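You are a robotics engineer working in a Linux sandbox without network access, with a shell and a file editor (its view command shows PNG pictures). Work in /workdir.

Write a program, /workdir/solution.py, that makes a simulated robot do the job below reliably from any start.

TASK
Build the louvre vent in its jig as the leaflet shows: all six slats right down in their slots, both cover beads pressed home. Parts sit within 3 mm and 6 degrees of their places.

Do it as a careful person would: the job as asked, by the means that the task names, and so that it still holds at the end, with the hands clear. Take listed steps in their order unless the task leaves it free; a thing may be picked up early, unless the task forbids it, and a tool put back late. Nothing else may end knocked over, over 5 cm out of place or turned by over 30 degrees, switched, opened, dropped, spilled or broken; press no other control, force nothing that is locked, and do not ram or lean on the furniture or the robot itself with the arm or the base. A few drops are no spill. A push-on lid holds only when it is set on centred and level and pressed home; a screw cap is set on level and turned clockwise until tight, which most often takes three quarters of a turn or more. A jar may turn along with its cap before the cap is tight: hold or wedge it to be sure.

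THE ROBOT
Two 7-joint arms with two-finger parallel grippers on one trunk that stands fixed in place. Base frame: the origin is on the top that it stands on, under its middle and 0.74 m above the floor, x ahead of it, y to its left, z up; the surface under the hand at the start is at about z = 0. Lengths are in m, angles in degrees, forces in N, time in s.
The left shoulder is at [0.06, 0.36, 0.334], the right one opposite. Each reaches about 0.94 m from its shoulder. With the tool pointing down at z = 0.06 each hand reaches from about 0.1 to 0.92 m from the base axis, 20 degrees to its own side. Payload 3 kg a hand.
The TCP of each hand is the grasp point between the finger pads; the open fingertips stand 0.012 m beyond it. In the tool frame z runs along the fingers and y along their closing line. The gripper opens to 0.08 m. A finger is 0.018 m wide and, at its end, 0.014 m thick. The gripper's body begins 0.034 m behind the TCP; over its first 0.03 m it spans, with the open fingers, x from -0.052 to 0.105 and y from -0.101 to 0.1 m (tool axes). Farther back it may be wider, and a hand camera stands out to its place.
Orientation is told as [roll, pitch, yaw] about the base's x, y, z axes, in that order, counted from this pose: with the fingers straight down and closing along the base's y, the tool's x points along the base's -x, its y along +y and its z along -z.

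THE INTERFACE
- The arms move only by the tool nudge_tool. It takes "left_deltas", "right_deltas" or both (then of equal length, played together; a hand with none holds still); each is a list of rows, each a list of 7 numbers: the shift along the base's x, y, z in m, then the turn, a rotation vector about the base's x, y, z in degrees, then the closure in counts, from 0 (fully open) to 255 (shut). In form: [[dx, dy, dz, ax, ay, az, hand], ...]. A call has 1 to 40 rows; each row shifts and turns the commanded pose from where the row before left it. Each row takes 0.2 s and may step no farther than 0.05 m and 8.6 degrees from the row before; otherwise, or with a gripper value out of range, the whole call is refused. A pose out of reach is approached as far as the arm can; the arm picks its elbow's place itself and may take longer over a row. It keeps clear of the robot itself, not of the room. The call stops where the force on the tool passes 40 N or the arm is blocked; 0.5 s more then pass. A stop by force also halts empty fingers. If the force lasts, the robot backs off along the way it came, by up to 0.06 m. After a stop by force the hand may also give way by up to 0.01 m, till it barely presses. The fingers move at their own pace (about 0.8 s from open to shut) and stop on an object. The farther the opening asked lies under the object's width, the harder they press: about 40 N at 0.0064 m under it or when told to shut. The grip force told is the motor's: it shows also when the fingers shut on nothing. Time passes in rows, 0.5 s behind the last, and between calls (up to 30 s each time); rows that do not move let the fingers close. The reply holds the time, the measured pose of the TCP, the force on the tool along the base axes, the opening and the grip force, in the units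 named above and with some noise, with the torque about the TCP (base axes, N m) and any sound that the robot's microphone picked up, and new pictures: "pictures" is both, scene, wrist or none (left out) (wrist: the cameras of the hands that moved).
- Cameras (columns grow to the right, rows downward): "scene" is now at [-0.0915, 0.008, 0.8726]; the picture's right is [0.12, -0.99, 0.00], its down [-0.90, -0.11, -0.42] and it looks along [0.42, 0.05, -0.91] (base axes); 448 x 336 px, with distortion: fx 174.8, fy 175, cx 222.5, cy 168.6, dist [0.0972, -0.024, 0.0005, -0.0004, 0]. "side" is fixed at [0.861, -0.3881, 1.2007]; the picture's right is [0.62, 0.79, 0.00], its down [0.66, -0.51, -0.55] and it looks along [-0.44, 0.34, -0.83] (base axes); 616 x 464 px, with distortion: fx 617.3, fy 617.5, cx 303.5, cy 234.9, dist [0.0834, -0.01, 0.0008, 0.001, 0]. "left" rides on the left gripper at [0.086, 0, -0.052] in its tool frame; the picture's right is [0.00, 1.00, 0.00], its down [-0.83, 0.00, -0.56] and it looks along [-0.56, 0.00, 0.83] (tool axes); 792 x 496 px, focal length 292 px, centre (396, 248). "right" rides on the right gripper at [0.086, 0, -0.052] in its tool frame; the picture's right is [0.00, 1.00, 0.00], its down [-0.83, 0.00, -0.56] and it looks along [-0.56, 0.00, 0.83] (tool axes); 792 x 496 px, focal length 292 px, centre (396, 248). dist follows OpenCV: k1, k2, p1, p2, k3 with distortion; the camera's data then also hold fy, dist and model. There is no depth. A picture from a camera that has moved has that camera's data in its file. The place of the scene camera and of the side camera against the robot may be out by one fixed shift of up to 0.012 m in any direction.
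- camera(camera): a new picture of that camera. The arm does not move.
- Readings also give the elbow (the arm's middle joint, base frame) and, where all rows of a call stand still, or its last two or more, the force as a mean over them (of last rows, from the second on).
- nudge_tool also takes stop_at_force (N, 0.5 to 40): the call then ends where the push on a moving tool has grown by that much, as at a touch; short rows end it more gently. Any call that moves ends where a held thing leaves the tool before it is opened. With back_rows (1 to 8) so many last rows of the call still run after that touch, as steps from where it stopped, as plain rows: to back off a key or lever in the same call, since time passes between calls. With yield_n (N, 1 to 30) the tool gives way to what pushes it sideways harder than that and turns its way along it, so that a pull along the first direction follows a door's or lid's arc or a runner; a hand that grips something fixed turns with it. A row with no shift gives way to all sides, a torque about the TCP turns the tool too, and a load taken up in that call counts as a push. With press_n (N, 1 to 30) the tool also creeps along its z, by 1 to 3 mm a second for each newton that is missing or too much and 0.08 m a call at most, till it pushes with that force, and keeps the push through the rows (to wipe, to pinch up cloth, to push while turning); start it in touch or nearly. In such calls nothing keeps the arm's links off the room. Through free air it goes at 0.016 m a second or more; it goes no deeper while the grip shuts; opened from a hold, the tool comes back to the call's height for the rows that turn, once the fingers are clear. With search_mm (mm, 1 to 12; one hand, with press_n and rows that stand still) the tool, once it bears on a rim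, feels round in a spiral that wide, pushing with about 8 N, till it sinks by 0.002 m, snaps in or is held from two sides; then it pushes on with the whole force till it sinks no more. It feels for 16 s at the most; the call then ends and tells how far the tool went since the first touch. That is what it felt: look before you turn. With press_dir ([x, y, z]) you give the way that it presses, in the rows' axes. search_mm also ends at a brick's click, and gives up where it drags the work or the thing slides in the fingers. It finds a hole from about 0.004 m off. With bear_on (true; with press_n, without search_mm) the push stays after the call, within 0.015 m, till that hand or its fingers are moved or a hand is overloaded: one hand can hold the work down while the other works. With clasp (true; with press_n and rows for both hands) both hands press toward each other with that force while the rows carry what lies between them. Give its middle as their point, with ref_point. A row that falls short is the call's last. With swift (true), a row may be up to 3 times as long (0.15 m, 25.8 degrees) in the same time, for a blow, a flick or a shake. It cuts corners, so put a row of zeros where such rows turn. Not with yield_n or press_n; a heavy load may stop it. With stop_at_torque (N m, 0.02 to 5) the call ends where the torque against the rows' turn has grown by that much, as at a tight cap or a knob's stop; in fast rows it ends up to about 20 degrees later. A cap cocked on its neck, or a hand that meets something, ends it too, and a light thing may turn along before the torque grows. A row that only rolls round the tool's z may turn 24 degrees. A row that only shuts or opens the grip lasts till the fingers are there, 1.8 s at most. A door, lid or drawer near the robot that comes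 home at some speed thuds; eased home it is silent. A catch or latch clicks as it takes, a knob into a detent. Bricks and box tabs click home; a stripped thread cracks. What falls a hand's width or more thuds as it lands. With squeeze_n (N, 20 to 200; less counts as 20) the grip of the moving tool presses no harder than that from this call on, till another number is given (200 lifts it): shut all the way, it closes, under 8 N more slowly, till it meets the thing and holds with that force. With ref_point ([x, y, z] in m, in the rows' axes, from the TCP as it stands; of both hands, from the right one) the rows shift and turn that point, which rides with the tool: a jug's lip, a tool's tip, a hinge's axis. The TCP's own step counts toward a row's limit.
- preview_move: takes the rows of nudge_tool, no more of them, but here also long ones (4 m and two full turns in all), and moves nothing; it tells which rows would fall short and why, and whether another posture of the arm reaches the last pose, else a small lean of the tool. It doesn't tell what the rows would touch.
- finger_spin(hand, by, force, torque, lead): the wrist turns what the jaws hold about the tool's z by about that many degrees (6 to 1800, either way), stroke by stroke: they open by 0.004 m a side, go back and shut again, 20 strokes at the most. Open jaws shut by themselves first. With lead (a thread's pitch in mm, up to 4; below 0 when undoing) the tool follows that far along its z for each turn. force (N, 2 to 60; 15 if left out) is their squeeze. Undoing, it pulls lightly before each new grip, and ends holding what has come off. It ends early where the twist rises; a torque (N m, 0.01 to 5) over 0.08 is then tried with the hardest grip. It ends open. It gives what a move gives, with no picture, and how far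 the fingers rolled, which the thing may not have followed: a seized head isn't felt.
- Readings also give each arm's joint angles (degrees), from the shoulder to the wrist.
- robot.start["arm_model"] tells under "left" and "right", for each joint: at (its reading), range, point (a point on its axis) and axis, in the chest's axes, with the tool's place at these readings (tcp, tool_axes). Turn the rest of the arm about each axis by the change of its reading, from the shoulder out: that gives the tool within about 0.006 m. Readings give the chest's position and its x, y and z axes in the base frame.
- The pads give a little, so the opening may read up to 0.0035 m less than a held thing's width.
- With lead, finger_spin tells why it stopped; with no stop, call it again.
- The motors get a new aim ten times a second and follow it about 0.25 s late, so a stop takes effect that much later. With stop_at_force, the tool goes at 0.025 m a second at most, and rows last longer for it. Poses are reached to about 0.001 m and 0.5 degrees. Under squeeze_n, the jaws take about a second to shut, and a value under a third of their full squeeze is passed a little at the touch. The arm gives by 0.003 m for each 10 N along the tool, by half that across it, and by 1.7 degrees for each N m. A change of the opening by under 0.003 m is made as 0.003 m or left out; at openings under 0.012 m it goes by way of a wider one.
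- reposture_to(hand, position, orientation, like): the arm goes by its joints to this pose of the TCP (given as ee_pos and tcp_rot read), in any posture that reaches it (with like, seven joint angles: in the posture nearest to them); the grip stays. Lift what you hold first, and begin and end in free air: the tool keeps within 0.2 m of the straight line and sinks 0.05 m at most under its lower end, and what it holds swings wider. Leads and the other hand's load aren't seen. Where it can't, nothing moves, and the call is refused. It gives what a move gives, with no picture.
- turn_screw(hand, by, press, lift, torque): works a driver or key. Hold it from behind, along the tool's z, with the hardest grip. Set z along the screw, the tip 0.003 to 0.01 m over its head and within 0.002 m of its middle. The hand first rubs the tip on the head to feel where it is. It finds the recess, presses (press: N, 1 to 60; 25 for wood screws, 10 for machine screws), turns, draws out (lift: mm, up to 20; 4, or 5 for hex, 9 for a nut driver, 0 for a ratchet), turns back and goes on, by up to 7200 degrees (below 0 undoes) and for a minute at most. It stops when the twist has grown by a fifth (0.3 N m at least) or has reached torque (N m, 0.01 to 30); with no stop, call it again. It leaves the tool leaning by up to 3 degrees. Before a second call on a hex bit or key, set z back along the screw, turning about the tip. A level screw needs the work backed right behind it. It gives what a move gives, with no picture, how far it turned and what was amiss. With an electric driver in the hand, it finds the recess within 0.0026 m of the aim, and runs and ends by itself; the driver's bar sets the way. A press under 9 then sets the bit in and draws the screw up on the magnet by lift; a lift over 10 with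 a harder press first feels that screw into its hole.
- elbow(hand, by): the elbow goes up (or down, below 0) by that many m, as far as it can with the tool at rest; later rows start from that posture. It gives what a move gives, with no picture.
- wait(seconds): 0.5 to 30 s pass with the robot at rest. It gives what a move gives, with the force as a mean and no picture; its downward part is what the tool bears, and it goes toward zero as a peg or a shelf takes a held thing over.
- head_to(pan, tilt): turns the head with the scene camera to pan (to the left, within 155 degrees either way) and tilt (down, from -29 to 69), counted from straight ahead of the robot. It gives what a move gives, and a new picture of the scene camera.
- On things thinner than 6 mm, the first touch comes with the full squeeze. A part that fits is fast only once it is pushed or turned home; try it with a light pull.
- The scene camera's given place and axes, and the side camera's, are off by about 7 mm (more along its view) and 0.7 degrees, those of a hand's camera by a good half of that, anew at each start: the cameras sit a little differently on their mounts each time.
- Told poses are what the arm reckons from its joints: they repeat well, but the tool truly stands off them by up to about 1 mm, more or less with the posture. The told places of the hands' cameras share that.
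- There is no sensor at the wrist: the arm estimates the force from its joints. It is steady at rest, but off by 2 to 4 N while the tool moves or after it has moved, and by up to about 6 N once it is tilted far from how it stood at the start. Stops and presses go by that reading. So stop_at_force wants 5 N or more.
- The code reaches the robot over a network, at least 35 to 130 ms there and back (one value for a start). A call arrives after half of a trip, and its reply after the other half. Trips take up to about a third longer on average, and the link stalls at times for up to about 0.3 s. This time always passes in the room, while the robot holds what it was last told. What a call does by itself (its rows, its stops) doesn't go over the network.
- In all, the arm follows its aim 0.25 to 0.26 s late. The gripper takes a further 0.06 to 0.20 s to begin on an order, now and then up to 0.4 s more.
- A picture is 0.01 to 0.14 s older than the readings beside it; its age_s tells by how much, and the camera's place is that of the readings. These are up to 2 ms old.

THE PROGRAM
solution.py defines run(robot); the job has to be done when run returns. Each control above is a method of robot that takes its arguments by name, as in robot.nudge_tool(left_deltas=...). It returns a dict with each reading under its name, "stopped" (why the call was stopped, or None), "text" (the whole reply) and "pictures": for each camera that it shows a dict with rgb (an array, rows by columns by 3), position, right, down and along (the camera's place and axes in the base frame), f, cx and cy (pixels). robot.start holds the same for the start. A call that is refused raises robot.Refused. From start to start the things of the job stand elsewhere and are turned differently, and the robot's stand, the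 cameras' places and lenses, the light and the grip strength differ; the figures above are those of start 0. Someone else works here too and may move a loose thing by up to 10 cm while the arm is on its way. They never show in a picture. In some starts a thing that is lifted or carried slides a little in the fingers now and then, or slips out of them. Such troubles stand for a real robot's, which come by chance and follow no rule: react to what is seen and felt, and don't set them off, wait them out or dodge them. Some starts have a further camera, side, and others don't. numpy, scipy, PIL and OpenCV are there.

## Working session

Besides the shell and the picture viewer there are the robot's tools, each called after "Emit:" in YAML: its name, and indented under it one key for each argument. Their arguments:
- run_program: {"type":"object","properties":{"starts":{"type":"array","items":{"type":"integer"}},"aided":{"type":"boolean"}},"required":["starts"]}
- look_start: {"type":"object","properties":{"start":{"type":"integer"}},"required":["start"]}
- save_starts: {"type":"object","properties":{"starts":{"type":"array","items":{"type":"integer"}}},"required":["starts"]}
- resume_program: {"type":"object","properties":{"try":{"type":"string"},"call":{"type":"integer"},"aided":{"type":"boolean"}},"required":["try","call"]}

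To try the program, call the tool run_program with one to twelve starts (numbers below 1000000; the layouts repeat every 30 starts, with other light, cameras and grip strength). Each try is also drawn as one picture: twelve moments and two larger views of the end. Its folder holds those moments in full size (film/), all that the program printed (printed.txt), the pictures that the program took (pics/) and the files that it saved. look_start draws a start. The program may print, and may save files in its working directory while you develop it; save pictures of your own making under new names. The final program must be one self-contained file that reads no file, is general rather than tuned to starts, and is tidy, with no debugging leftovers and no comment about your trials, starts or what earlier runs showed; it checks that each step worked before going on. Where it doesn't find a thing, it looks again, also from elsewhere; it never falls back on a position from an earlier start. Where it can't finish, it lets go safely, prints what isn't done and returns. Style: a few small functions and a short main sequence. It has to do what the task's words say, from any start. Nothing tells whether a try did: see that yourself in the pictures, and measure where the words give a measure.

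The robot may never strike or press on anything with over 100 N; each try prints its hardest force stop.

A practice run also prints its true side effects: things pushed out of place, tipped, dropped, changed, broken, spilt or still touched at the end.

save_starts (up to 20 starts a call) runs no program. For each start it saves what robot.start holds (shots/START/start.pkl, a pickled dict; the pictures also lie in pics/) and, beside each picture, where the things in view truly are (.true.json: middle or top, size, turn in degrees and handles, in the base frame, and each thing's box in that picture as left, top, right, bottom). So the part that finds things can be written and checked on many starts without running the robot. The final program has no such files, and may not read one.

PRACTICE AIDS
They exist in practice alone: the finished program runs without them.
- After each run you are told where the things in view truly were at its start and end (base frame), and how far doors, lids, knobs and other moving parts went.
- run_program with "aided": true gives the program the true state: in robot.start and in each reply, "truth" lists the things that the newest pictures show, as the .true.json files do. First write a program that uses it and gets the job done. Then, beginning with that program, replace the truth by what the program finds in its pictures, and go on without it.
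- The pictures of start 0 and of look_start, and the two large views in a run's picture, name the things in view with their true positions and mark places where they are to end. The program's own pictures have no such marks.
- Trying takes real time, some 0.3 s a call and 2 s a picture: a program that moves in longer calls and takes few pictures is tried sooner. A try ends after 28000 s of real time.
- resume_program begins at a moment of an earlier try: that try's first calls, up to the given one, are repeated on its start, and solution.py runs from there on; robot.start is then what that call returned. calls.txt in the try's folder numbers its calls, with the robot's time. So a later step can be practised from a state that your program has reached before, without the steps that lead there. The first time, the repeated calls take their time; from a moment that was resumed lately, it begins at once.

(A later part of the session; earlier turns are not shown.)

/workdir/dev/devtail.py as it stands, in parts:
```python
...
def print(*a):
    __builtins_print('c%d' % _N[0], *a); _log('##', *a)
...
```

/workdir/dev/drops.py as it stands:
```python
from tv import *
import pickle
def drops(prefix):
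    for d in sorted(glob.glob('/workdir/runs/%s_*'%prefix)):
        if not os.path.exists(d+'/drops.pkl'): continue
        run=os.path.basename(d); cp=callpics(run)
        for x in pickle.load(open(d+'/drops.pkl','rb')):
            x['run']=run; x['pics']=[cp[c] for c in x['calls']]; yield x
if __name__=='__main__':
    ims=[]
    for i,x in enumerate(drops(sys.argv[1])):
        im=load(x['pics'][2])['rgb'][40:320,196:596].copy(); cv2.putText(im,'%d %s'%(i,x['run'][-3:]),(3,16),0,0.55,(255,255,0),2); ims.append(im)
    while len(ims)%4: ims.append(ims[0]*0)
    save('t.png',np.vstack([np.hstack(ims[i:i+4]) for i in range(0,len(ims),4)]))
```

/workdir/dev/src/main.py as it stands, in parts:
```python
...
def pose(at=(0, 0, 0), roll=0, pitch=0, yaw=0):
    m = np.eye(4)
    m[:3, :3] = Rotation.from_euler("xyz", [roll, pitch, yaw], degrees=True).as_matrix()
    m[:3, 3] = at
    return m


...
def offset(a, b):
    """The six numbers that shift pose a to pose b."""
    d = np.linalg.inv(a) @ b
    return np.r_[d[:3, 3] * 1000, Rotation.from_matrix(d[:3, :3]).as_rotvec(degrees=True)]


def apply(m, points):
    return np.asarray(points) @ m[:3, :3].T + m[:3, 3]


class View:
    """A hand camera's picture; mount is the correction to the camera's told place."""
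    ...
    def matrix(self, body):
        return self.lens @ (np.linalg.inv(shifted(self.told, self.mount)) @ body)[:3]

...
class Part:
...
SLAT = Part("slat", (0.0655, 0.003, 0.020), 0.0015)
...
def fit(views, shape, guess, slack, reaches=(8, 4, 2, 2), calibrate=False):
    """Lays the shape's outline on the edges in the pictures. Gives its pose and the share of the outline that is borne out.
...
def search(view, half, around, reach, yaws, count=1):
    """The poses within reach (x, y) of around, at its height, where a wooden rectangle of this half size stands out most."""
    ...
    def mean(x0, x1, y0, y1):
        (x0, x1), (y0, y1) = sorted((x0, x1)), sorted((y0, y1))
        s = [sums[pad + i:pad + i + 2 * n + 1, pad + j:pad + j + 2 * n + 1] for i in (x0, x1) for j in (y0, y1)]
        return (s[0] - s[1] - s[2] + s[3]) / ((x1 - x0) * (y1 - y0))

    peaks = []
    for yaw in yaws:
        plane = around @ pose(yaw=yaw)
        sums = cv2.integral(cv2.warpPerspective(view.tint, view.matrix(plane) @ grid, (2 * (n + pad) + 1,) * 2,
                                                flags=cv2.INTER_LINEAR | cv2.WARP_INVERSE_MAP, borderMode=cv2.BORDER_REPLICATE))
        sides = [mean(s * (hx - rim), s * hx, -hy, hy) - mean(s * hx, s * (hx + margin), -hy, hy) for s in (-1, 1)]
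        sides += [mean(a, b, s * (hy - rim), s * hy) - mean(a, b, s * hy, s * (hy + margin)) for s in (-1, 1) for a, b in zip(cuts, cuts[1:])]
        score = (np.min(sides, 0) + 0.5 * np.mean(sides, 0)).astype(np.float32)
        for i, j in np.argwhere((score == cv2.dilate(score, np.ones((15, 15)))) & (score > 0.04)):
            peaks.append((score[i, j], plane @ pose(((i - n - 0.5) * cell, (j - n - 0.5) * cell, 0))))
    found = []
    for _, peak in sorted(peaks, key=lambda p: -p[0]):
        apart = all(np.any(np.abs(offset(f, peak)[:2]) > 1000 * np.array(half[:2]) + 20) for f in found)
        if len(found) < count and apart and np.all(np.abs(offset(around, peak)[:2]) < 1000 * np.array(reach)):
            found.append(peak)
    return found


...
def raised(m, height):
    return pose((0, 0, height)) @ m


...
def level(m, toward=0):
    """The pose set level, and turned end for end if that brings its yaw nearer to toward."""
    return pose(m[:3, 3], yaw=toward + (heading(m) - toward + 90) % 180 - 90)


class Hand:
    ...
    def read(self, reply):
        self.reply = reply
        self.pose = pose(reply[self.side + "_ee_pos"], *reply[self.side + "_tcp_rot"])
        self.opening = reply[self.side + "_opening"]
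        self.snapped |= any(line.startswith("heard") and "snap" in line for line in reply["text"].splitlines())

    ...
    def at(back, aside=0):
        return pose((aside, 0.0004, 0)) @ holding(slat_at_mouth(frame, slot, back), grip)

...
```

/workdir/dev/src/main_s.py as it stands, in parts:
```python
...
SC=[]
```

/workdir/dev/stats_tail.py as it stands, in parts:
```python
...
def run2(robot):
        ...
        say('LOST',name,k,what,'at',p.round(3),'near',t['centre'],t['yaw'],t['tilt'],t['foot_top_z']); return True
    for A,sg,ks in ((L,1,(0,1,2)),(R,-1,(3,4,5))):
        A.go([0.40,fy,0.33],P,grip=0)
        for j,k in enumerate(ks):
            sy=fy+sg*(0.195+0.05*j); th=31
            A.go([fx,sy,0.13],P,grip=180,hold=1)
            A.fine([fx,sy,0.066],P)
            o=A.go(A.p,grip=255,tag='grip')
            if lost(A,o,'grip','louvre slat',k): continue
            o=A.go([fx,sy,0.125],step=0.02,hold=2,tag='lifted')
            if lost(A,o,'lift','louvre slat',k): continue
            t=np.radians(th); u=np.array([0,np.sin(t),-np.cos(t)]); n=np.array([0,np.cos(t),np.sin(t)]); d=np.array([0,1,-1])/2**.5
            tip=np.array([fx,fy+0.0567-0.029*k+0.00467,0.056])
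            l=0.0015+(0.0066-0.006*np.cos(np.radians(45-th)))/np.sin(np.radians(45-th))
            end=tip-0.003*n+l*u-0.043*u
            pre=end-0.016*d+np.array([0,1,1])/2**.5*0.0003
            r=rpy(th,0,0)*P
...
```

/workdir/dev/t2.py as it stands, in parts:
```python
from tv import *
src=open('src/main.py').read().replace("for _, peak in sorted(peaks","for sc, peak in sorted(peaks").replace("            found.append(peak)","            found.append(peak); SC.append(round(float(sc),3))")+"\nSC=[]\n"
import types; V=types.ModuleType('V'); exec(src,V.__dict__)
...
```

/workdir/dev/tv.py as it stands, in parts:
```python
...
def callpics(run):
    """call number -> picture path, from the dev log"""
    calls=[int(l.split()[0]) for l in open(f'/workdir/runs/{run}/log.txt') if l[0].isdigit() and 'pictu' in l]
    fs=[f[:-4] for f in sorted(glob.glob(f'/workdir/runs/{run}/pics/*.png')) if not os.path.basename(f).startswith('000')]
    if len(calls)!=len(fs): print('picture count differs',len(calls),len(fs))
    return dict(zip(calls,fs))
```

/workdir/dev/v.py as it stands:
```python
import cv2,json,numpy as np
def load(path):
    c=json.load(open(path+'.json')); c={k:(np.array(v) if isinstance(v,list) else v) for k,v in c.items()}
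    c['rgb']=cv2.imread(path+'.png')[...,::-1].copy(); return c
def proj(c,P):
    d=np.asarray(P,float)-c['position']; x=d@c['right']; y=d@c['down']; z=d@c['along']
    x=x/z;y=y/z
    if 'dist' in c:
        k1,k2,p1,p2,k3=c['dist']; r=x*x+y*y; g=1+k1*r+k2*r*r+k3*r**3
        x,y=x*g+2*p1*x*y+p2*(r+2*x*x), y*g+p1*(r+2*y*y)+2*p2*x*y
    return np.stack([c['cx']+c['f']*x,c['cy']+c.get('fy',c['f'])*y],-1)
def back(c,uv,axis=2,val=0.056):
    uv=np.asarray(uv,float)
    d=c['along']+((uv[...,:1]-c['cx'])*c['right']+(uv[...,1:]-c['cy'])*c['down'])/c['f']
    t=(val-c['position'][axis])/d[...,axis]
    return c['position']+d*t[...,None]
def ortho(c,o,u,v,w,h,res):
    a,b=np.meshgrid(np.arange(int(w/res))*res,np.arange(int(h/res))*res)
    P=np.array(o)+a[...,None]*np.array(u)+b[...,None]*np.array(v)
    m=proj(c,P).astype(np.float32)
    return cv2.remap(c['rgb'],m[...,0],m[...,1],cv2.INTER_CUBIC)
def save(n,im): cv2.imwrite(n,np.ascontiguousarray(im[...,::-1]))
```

View /workdir/dev/t.png

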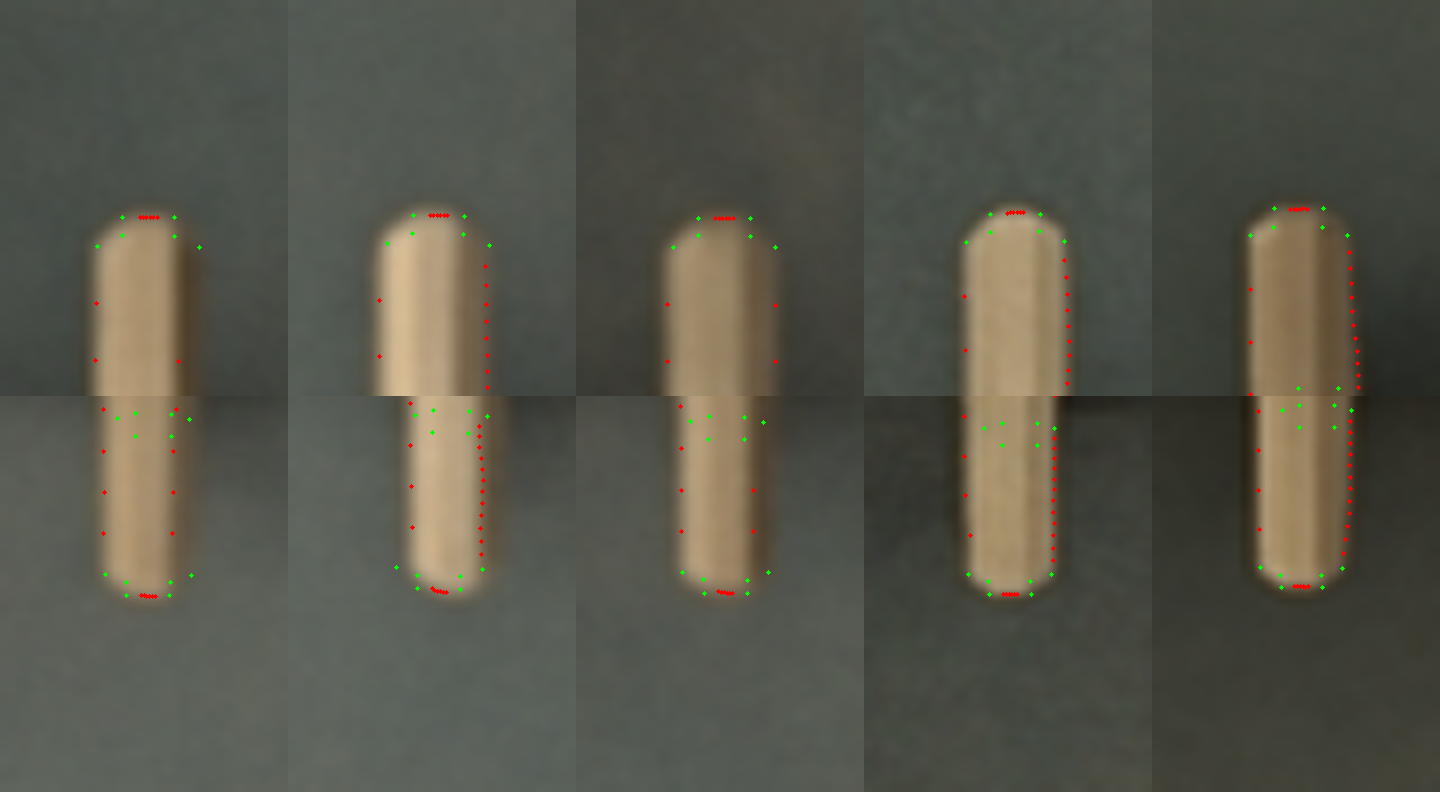

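```bash
cd /workdir/dev && cat > t7.py <<'EOF'
from tv import *
import pickle,re,main as V
def cases(pats):
    for d in sorted(sum((glob.glob('/workdir/runs/'+p) for p in pats),[])):
        run=os.path.basename(d); cp=callpics(run); F=pickle.load(open(d+'/fits.pkl','rb')); seen=set(); fr=np.zeros(3)
        for l in open(d+'/log.txt'):
            m=re.search(r'fit (\w+) \[([\d, ]+)\] sup.* at \[(.*?)\] \[(.*?)\] ERR \[(.*?)\].*tilt (\d+)',l)
            if not m: continue
            calls=[int(c) for c in m.group(2).split(',')]; at=np.array(m.group(3).split(),float); err=np.array(m.group(5).split(),float); name=m.group(1)
            if name=='frame': fr=err; continue
            if (name,*calls) in seen: continue
            seen.add((name,*calls))
            f=[f for f in F if f['calls']==calls and f['name']==name][0]
            kind=name+(' held' if at[2]>(80 if name=='slat' else 55) else ' rest')+(' low' if name=='bead' and 55<at[2]<75 else '')
            yield run,kind,[load(cp[c]) for c in calls],f,f['pose'][:3,3]-err/1000,fr
def feats(pic):
    r,g,b=cv2.GaussianBlur(pic['rgb'].astype(np.float32),(0,0),0.7).transpose(2,0,1)
    return {'wood':r-.7*b,'t150':450*(r-b)/(r+b+150),'t300':600*(r-b)/(r+b+300),'t.85':400*(r-.85*b)/(r+b+150),'log':110*np.log((r-.7*b).clip(0)+30)}
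if __name__=='__main__':
    R={}
    for run,kind,pics,f,true,fr in cases(sys.argv[1:]):
        vs=[V.View(p,f['mount']) for p in pics]; fs=[feats(p) for p in pics]
        for k in fs[0]:
            for v,x in zip(vs,fs): v.wood=x[k]
            sl=[8,3,1,.5,.3,2] if kind=='slat rest' else f['slack']
            p,s=V.fit(vs,getattr(V,f['name'].upper()),f['guess'],sl,*f['a'])
            R.setdefault((kind,k),[]).append([s,*((p[:3,3]-true)*1000-fr)])
    for k in sorted(R):
        r=np.array(R[k]); print(k,len(r),'sup',np.percentile(r[:,0],[0,5,25,50]),'mean',r[:,1:].mean(0),'sd',r[:,1:].std(0))
EOF
time python3 t7.py '021_start12[02-9]' '022_*'
```

```text
('bead held', 'log') 18 sup [0.64 0.66 0.72 0.88] mean [-0.84  0.26 -0.81] sd [0.9  0.8  0.51]
('bead held', 't.85') 18 sup [0.54 0.73 0.86 0.92] mean [-0.86  0.3  -0.4 ] sd [0.9 0.8 1. ]
('bead held', 't150') 18 sup [0.54 0.73 0.78 0.83] mean [-0.89  0.32 -0.26] sd [0.9  0.8  1.15]
('bead held', 't300') 18 sup [0.59 0.79 0.88 0.95] mean [-0.86  0.3  -0.62] sd [0.9  0.8  0.85]
('bead held', 'wood') 18 sup [0.67 0.68 0.72 0.91] mean [-0.87  0.26 -1.16] sd [0.91 0.79 0.49]
('bead held low', 'log') 18 sup [0.87 0.87 0.9  0.96] mean [-1.03  0.43 -1.05] sd [1.08 0.83 0.59]
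('bead held low', 't.85') 18 sup [0.84 0.85 0.9  0.93] mean [-1.07  0.43 -0.35] sd [1.13 0.83 0.88]
('bead held low', 't150') 18 sup [0.79 0.83 0.85 0.88] mean [-1.09  0.43 -0.04] sd [1.15 0.83 1.05]
('bead held low', 't300') 18 sup [0.88 0.89 0.91 0.96] mean [-1.07  0.43 -0.57] sd [1.14 0.83 0.77]
('bead held low', 'wood') 18 sup [0.86 0.87 0.91 0.98] mean [-1.03  0.43 -1.35] sd [1.11 0.83 0.64]
('bead rest', 'log') 18 sup [0.9  0.94 0.96 0.97] mean [ 0.03  0.22 -0.02] sd [1.21 0.89 0.93]
('bead rest', 't.85') 18 sup [0.81 0.83 0.87 0.92] mean [0.06 0.27 0.56] sd [1.2  0.89 0.92]
('bead rest', 't150') 18 sup [0.78 0.79 0.83 0.85] mean [0.06 0.28 0.73] sd [1.2  0.89 0.93]
('bead rest', 't300') 18 sup [0.85 0.87 0.93 0.96] mean [0.06 0.26 0.48] sd [1.2  0.88 0.91]
('bead rest', 'wood') 18 sup [0.87 0.88 0.9  0.91] mean [ 0.01  0.18 -0.74] sd [1.2 0.9 0.9]
('slat held', 'log') 73 sup [0.4  0.45 0.62 0.79] mean [-0.13  0.13  0.1 ] sd [0.42 0.47 0.48]
('slat held', 't.85') 73 sup [0.24 0.3  0.45 0.55] mean [-0.13  0.2   0.07] sd [0.42 0.51 0.5 ]
('slat held', 't150') 73 sup [0.24 0.28 0.43 0.5 ] mean [-0.13  0.21  0.05] sd [0.43 0.51 0.51]
('slat held', 't300') 73 sup [0.24 0.32 0.45 0.56] mean [-0.13  0.2   0.09] sd [0.42 0.48 0.5 ]
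('slat held', 'wood') 73 sup [0.42 0.6  0.8  0.88] mean [-0.12  0.17  0.09] sd [0.41 0.46 0.5 ]
('slat rest', 'log') 124 sup [0.53 0.6  0.85 0.98] mean [ 0.11 -0.04  0.4 ] sd [0.44 0.51 0.37]
('slat rest', 't.85') 124 sup [0.43 0.51 0.56 0.62] mean [ 0.1  -0.25  0.6 ] sd [0.45 0.61 0.32]
('slat rest', 't150') 124 sup [0.29 0.43 0.54 0.58] mean [ 0.07 -0.36  0.59] sd [0.48 0.69 0.3 ]
('slat rest', 't300') 124 sup [0.45 0.53 0.58 0.62] mean [ 0.11 -0.32  0.57] sd [0.45 0.59 0.32]
('slat rest', 'wood') 124 sup [0.54 0.57 0.9  0.99] mean [ 0.08 -0.12  0.03] sd [0.44 0.62 0.36]
real	0m52.957s
user	0m51.995s
sys	0m0.441s
```

```bash
cd /workdir/dev && cat > t8.py <<'EOF'
from t7 import *
R=[]
for run,kind,pics,f,true,fr in cases(['022_*']):
    if kind!='slat rest': continue
    v=V.View(pics[0],f['mount']); row=[]
    for dz in (0,-.012):
        p,s=V.fit([v],V.SLAT,V.raised(f['guess'],dz),[8,3,8,.5,.3,2],(12,6,3,2))
        row+=[s,*((p[:3,3]-true)*1000-fr)]
    R.append(row)
R=np.array(R); print(len(R)); print(R.mean(0)); print(R.std(0)); print(R.min(0)); print(R.max(0))
EOF
python3 t8.py
```

```text
70
[ 0.85  0.18 -0.35  0.02  0.82  1.96 -0.5  -6.28]
[0.16 0.5  0.71 0.56 0.16 2.96 0.77 7.01]
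[  0.55  -0.6   -2.68  -1.52   0.5   -4.55  -2.31 -23.69]
[1.   2.01 0.99 0.95 1.   9.01 1.04 0.95]
```

```bash
cd /workdir/dev && cat > t9.py <<'EOF'
from drops import *
import main as V
from main import *
def loose_truth(x):
    f=x['frame'][:3,3]; s=1 if x['side']=='left' else -1; out=[]
    for t in x['truth']:
        if t['name']!='louvre slat': continue
        c=np.array(t['centre'])-f
        if c[1]*s<0: continue
        if abs(c[2]+.013)<.002 and t['tilt']<4 or abs(c[2]+.017)<.002 and abs(t['tilt']-45)<3: continue
        out.append((np.array(t['centre']),t['tilt']))
    return out
if __name__=='__main__':
  src=open('src/main.py').read().replace('(score > 0.04)','(score > -0.02)').replace("found.append(peak)","found.append(peak); SC.append(_)")
  G={'SC':[]}; exec(src,G)
  for i,x in enumerate(drops('022')):
    lt=loose_truth(x); s=1 if x['side']=='left' else -1
    v=V.View(load(x['pics'][2]),x['mount']); line=''
    for hw in (.019,):
        G['SC'].clear()
        around=level(x['frame'])@pose((0,.15*s,-.018))
        c=G['search'](v,(.0655,hw),around,(.07,.2),range(-30,31,3),8)
        line+=' '.join('%s%.3f'%('*' if any(np.linalg.norm((p[:2,3]-t[0][:2])*(.5,1))<.012 for t in lt) else '',sc) for p,sc in zip(c,G['SC']))
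    print(i,[((t[0]-x['frame'][:3,3])*1000).round().tolist()+[t[1]] for t in lt],line)
EOF
time python3 t9.py
```

```text
0 [[3.0, 150.0, -25.0, 63]] 0.032 0.019 0.016 0.010 0.005 0.005 0.002 -0.002
1 [[3.0, -150.0, -25.0, 63]] 0.033 0.021 0.005 0.005 0.005 0.005 0.002 0.000
2 [[4.0, 147.0, -24.0, 59]] 0.032 0.014 0.013 0.011 0.006 0.005 0.003 -0.002
3 [[1.0, -336.0, -25.0, 116]] 0.056 0.036 0.016 0.010 0.007 *0.007 0.006 0.003
4 [[3.0, 241.0, -17.0, 90]] *0.078 0.041 0.019 0.007 0.003 0.001 -0.003 -0.007
5 [[-0.0, -263.0, -18.0, 90]] *0.057 0.054 0.019 0.007 0.005 0.005 0.001 0.001
6 [[18.0, 63.0, -11.0, 90]] 0.045 *0.024 0.022 0.011 0.006 0.006 0.004 -0.012
7 [[-1.0, -180.0, -0.0, 0]] 0.058 0.031 0.017 0.010 0.008 0.005 0.005 -0.006
8 [[0.0, 252.0, -18.0, 90]] *0.084 0.039 0.022 0.010 0.004 0.003 0.002 -0.015
9 [[12.0, -85.0, -5.0, 62]] 0.049 0.021 0.014 0.011 0.008 0.003 0.003 0.002
10 [] 0.037 0.027 0.021 0.008 0.005 0.004 0.001 -0.003
11 [] 0.056 0.034 0.018 0.008 0.005 0.004 0.003 -0.001
12 [[-0.0, 153.0, -33.0, 90]] 0.027 0.020 *0.015 0.007 0.006 0.006 0.005 -0.016
13 [[6.0, -161.0, -26.0, 65]] *0.059 0.041 0.020 0.019 0.011 0.008 0.008 0.006
14 [[5.0, 152.0, -25.0, 63]] 0.031 0.018 0.014 0.005 0.005 -0.001 -0.003 -0.003
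15 [[6.0, -225.0, -18.0, 90]] *0.091 0.057 0.036 0.019 0.017 0.006 0.005 0.004
16 [[-3.0, 151.0, -25.0, 63]] 0.023 0.022 *0.016 0.013 0.013 0.006 0.004 0.004
17 [[10.0, -156.0, -33.0, 90]] 0.031 0.019 0.015 0.014 0.009 0.006 0.005 0.005
18 [[5.0, 158.0, -33.0, 90]] *0.034 0.029 0.020 0.016 0.007 0.005 0.002 -0.001
19 [] 0.044 0.018 0.013 0.008 0.006 0.000 -0.001 -0.003
20 [[3.0, -184.0, -1.0, 0]] 0.050 0.031 *0.017 0.006 0.005 0.005 0.004 0.002
21 [[5.0, 155.0, -33.0, 90]] 0.026 0.017 0.014 0.010 0.007 0.006 0.004 0.003
22 [[0.0, -157.0, -33.0, 90]] 0.026 *0.020 0.017 0.013 0.009 0.009 0.006 0.002
real	0m14.271s
user	0m14.082s
sys	0m0.144s
```

```bash
cd /workdir/dev && cat > t10.py <<'EOF'
from t9 import *
from scipy import ndimage as ni
def survey(views, half, around, reach, yaws, count=6):
    """half: half length, half width"""
    cell=.002; hx,hy=half; pad=int(hx/cell)+3; nx,ny=(int(r/cell) for r in reach); n=max(nx,ny)
    grid=np.array([[0,cell,-(n+pad)*cell],[cell,0,-(n+pad)*cell],[0,0,0],[0,0,1]])
    H=np.arange(0,.064,.004)
    marks=[((x*hx,y*hy,0),0,1/24) for x in np.linspace(-.85,.85,8) for y in (-1,1)]+[((x*hx,y*hy,0),1,1/18) for x in (-1,1) for y in (-.6,0,.6)]
    marks+=[((x*hx,y*hy,0),2,1/15) for x in np.linspace(-.8,.8,5) for y in (-.55,0,.55)]
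    peaks=[]
    for yaw in yaws:
        plane=around@pose(yaw=yaw); vol=np.zeros((len(H),3,2*(n+pad)+1,2*(n+pad)+1),np.float32)
        for k,h in enumerate(H):
            for v in views:
                im=cv2.warpPerspective(v.log,v.matrix(raised(plane,h))@grid,vol.shape[2:],flags=cv2.INTER_LINEAR|cv2.WARP_INVERSE_MAP,borderMode=cv2.BORDER_REPLICATE)
                g=[np.abs(cv2.blur(cv2.Sobel(im,-1,1-a,a,ksize=1),((1,7),(3,1))[a])).max(2) for a in (0,1)]
                e=[cv2.dilate(np.minimum(x/TAU,1),np.ones((3,3))) for x in g]
                vol[k]+=np.array([e[0],e[1],-np.maximum(e[0],np.clip(1-(im[...,0]-im[...,2])/.2,0,1))])/len(views)
        best=np.full((2*n+1,)*2,-9,np.float32); which=np.zeros(best.shape,int); bodies=[]
        for z,roll,pitch in itertools.product(H[1:12],range(-60,61,15),(-18,-9,0,9,18)):
            b=pose((0,0,z),roll,pitch); p=np.round(apply(b,[m[0] for m in marks])/(cell,cell,.004)).astype(int)
            if p[:,2].min()<0 or p[:,2].max()>=len(H): continue
            sc=sum(w*vol[k,c,pad+i:pad+i+2*n+1,pad+j:pad+j+2*n+1] for (i,j,k),(_,c,w) in zip(p,marks))
            up=sc>best; best[up]=sc[up]; which[up]=len(bodies); bodies.append(b)
        for i,j in np.argwhere((best==cv2.dilate(best,np.ones((11,11))))&(best>.3)):
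            peaks.append((best[i,j],plane@pose(((i-n)*cell,(j-n)*cell,0))@bodies[which[i,j]]))
    found=[]
    for sc,p in sorted(peaks,key=lambda p:-p[0]):
        if len(found)<count and all(np.any(np.abs(offset(f,p)[:2])>(60,20)) for _,f in found) and np.all(np.abs(offset(around,p)[:2])<1000*np.array(reach)): found.append((sc,p))
    return found
TAU=float(os.environ.get('TAU',.25))
def mkviews(x):
    vs=[]
    for p in x['pics']:
        pic=load(p); v=V.View(pic,x['mount']); v.log=np.log(cv2.GaussianBlur(pic['rgb'].astype(np.float32),(0,0),1)+20); vs.append(v)
    return vs
if __name__=='__main__':
  for i,x in enumerate(drops('022')):
    if len(sys.argv)>1 and str(i) not in sys.argv[1:]: continue
    lt=loose_truth(x); s=1 if x['side']=='left' else -1; vs=mkviews(x); t0=time.time()
    c=survey(vs,(.0655,.02),level(x['frame'])@pose((0,.15*s,-.036)),(.07,.2),range(-21,22,3))
    out=[]
    for sc,p in c[:4]:
        q,sup=fit(vs,SLAT,p@pose((0,0,-.003),roll=90),[6,6,6,8,3,4])
        ok=any(np.linalg.norm(q[:3,3]-t[0])<.005 for t in lt)
        out.append('%s%.2f/%.2f y%.0f z%.0f t%.0f'%('*' if ok else '',sc,sup,(q[1,3]-x['frame'][1,3])*1000,(q[2,3]-x['frame'][2,3])*1000,np.degrees(np.arccos(abs(q[2,2])))))
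    print(i,[((t[0]-x['frame'][:3,3])*1000).round().tolist()[1:]+[t[1]] for t in lt],' | '.join(out),'%.0fs'%(time.time()-t0))
EOF
time python3 t10.py 0 3 5 6 7 9 12 17
```

```text
0 [[150.0, -25.0, 63]] *0.85/1.00 y151 z-24 t58 | 0.39/0.43 y259 z16 t56 | 0.36/0.50 y106 z-14 t32 | 0.33/0.24 y149 z-17 t61 10s
3 [[-336.0, -25.0, 116]] *0.84/0.88 y-335 z-25 t68 | 0.41/0.12 y-72 z-14 t76 | 0.39/0.41 y-112 z-15 t34 10s
5 [[-263.0, -18.0, 90]] *0.80/0.96 y-264 z-18 t88 | 0.39/0.40 y-112 z-15 t33 | 0.37/0.39 y22 z-18 t36 10s
6 [[63.0, -11.0, 90]] *0.84/0.91 y63 z-11 t87 | 0.40/0.50 y260 z15 t60 | 0.40/0.36 y65 z-29 t86 | 0.35/0.46 y112 z-15 t35 10s
7 [[-180.0, -0.0, 0]] 0.47/0.83 y63 z-10 t88 | 0.41/0.02 y23 z-21 t75 | 0.39/0.12 y53 z-14 t80 | 0.35/0.38 y-112 z-15 t33 11s
9 [[-85.0, -5.0, 62]] *0.72/0.89 y-84 z-5 t61 | 0.37/0.27 y-279 z-6 t65 | 0.32/0.23 y-99 z-22 t61 | 0.31/0.41 y-61 z-25 t61 10s
12 [[153.0, -33.0, 90]] *0.58/0.60 y154 z-35 t80 | 0.52/0.02 y73 z-19 t76 | 0.49/0.21 y317 z-3 t75 | 0.49/0.22 y219 z-22 t83 10s
17 [[-156.0, -33.0, 90]] *0.77/0.66 y-158 z-32 t75 | 0.38/0.39 y-112 z-14 t33 | 0.36/0.24 y-274 z-0 t63 | 0.31/0.25 y-343 z5 t80 10s
real	1m23.479s
user	1m21.315s
sys	0m0.190s
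```

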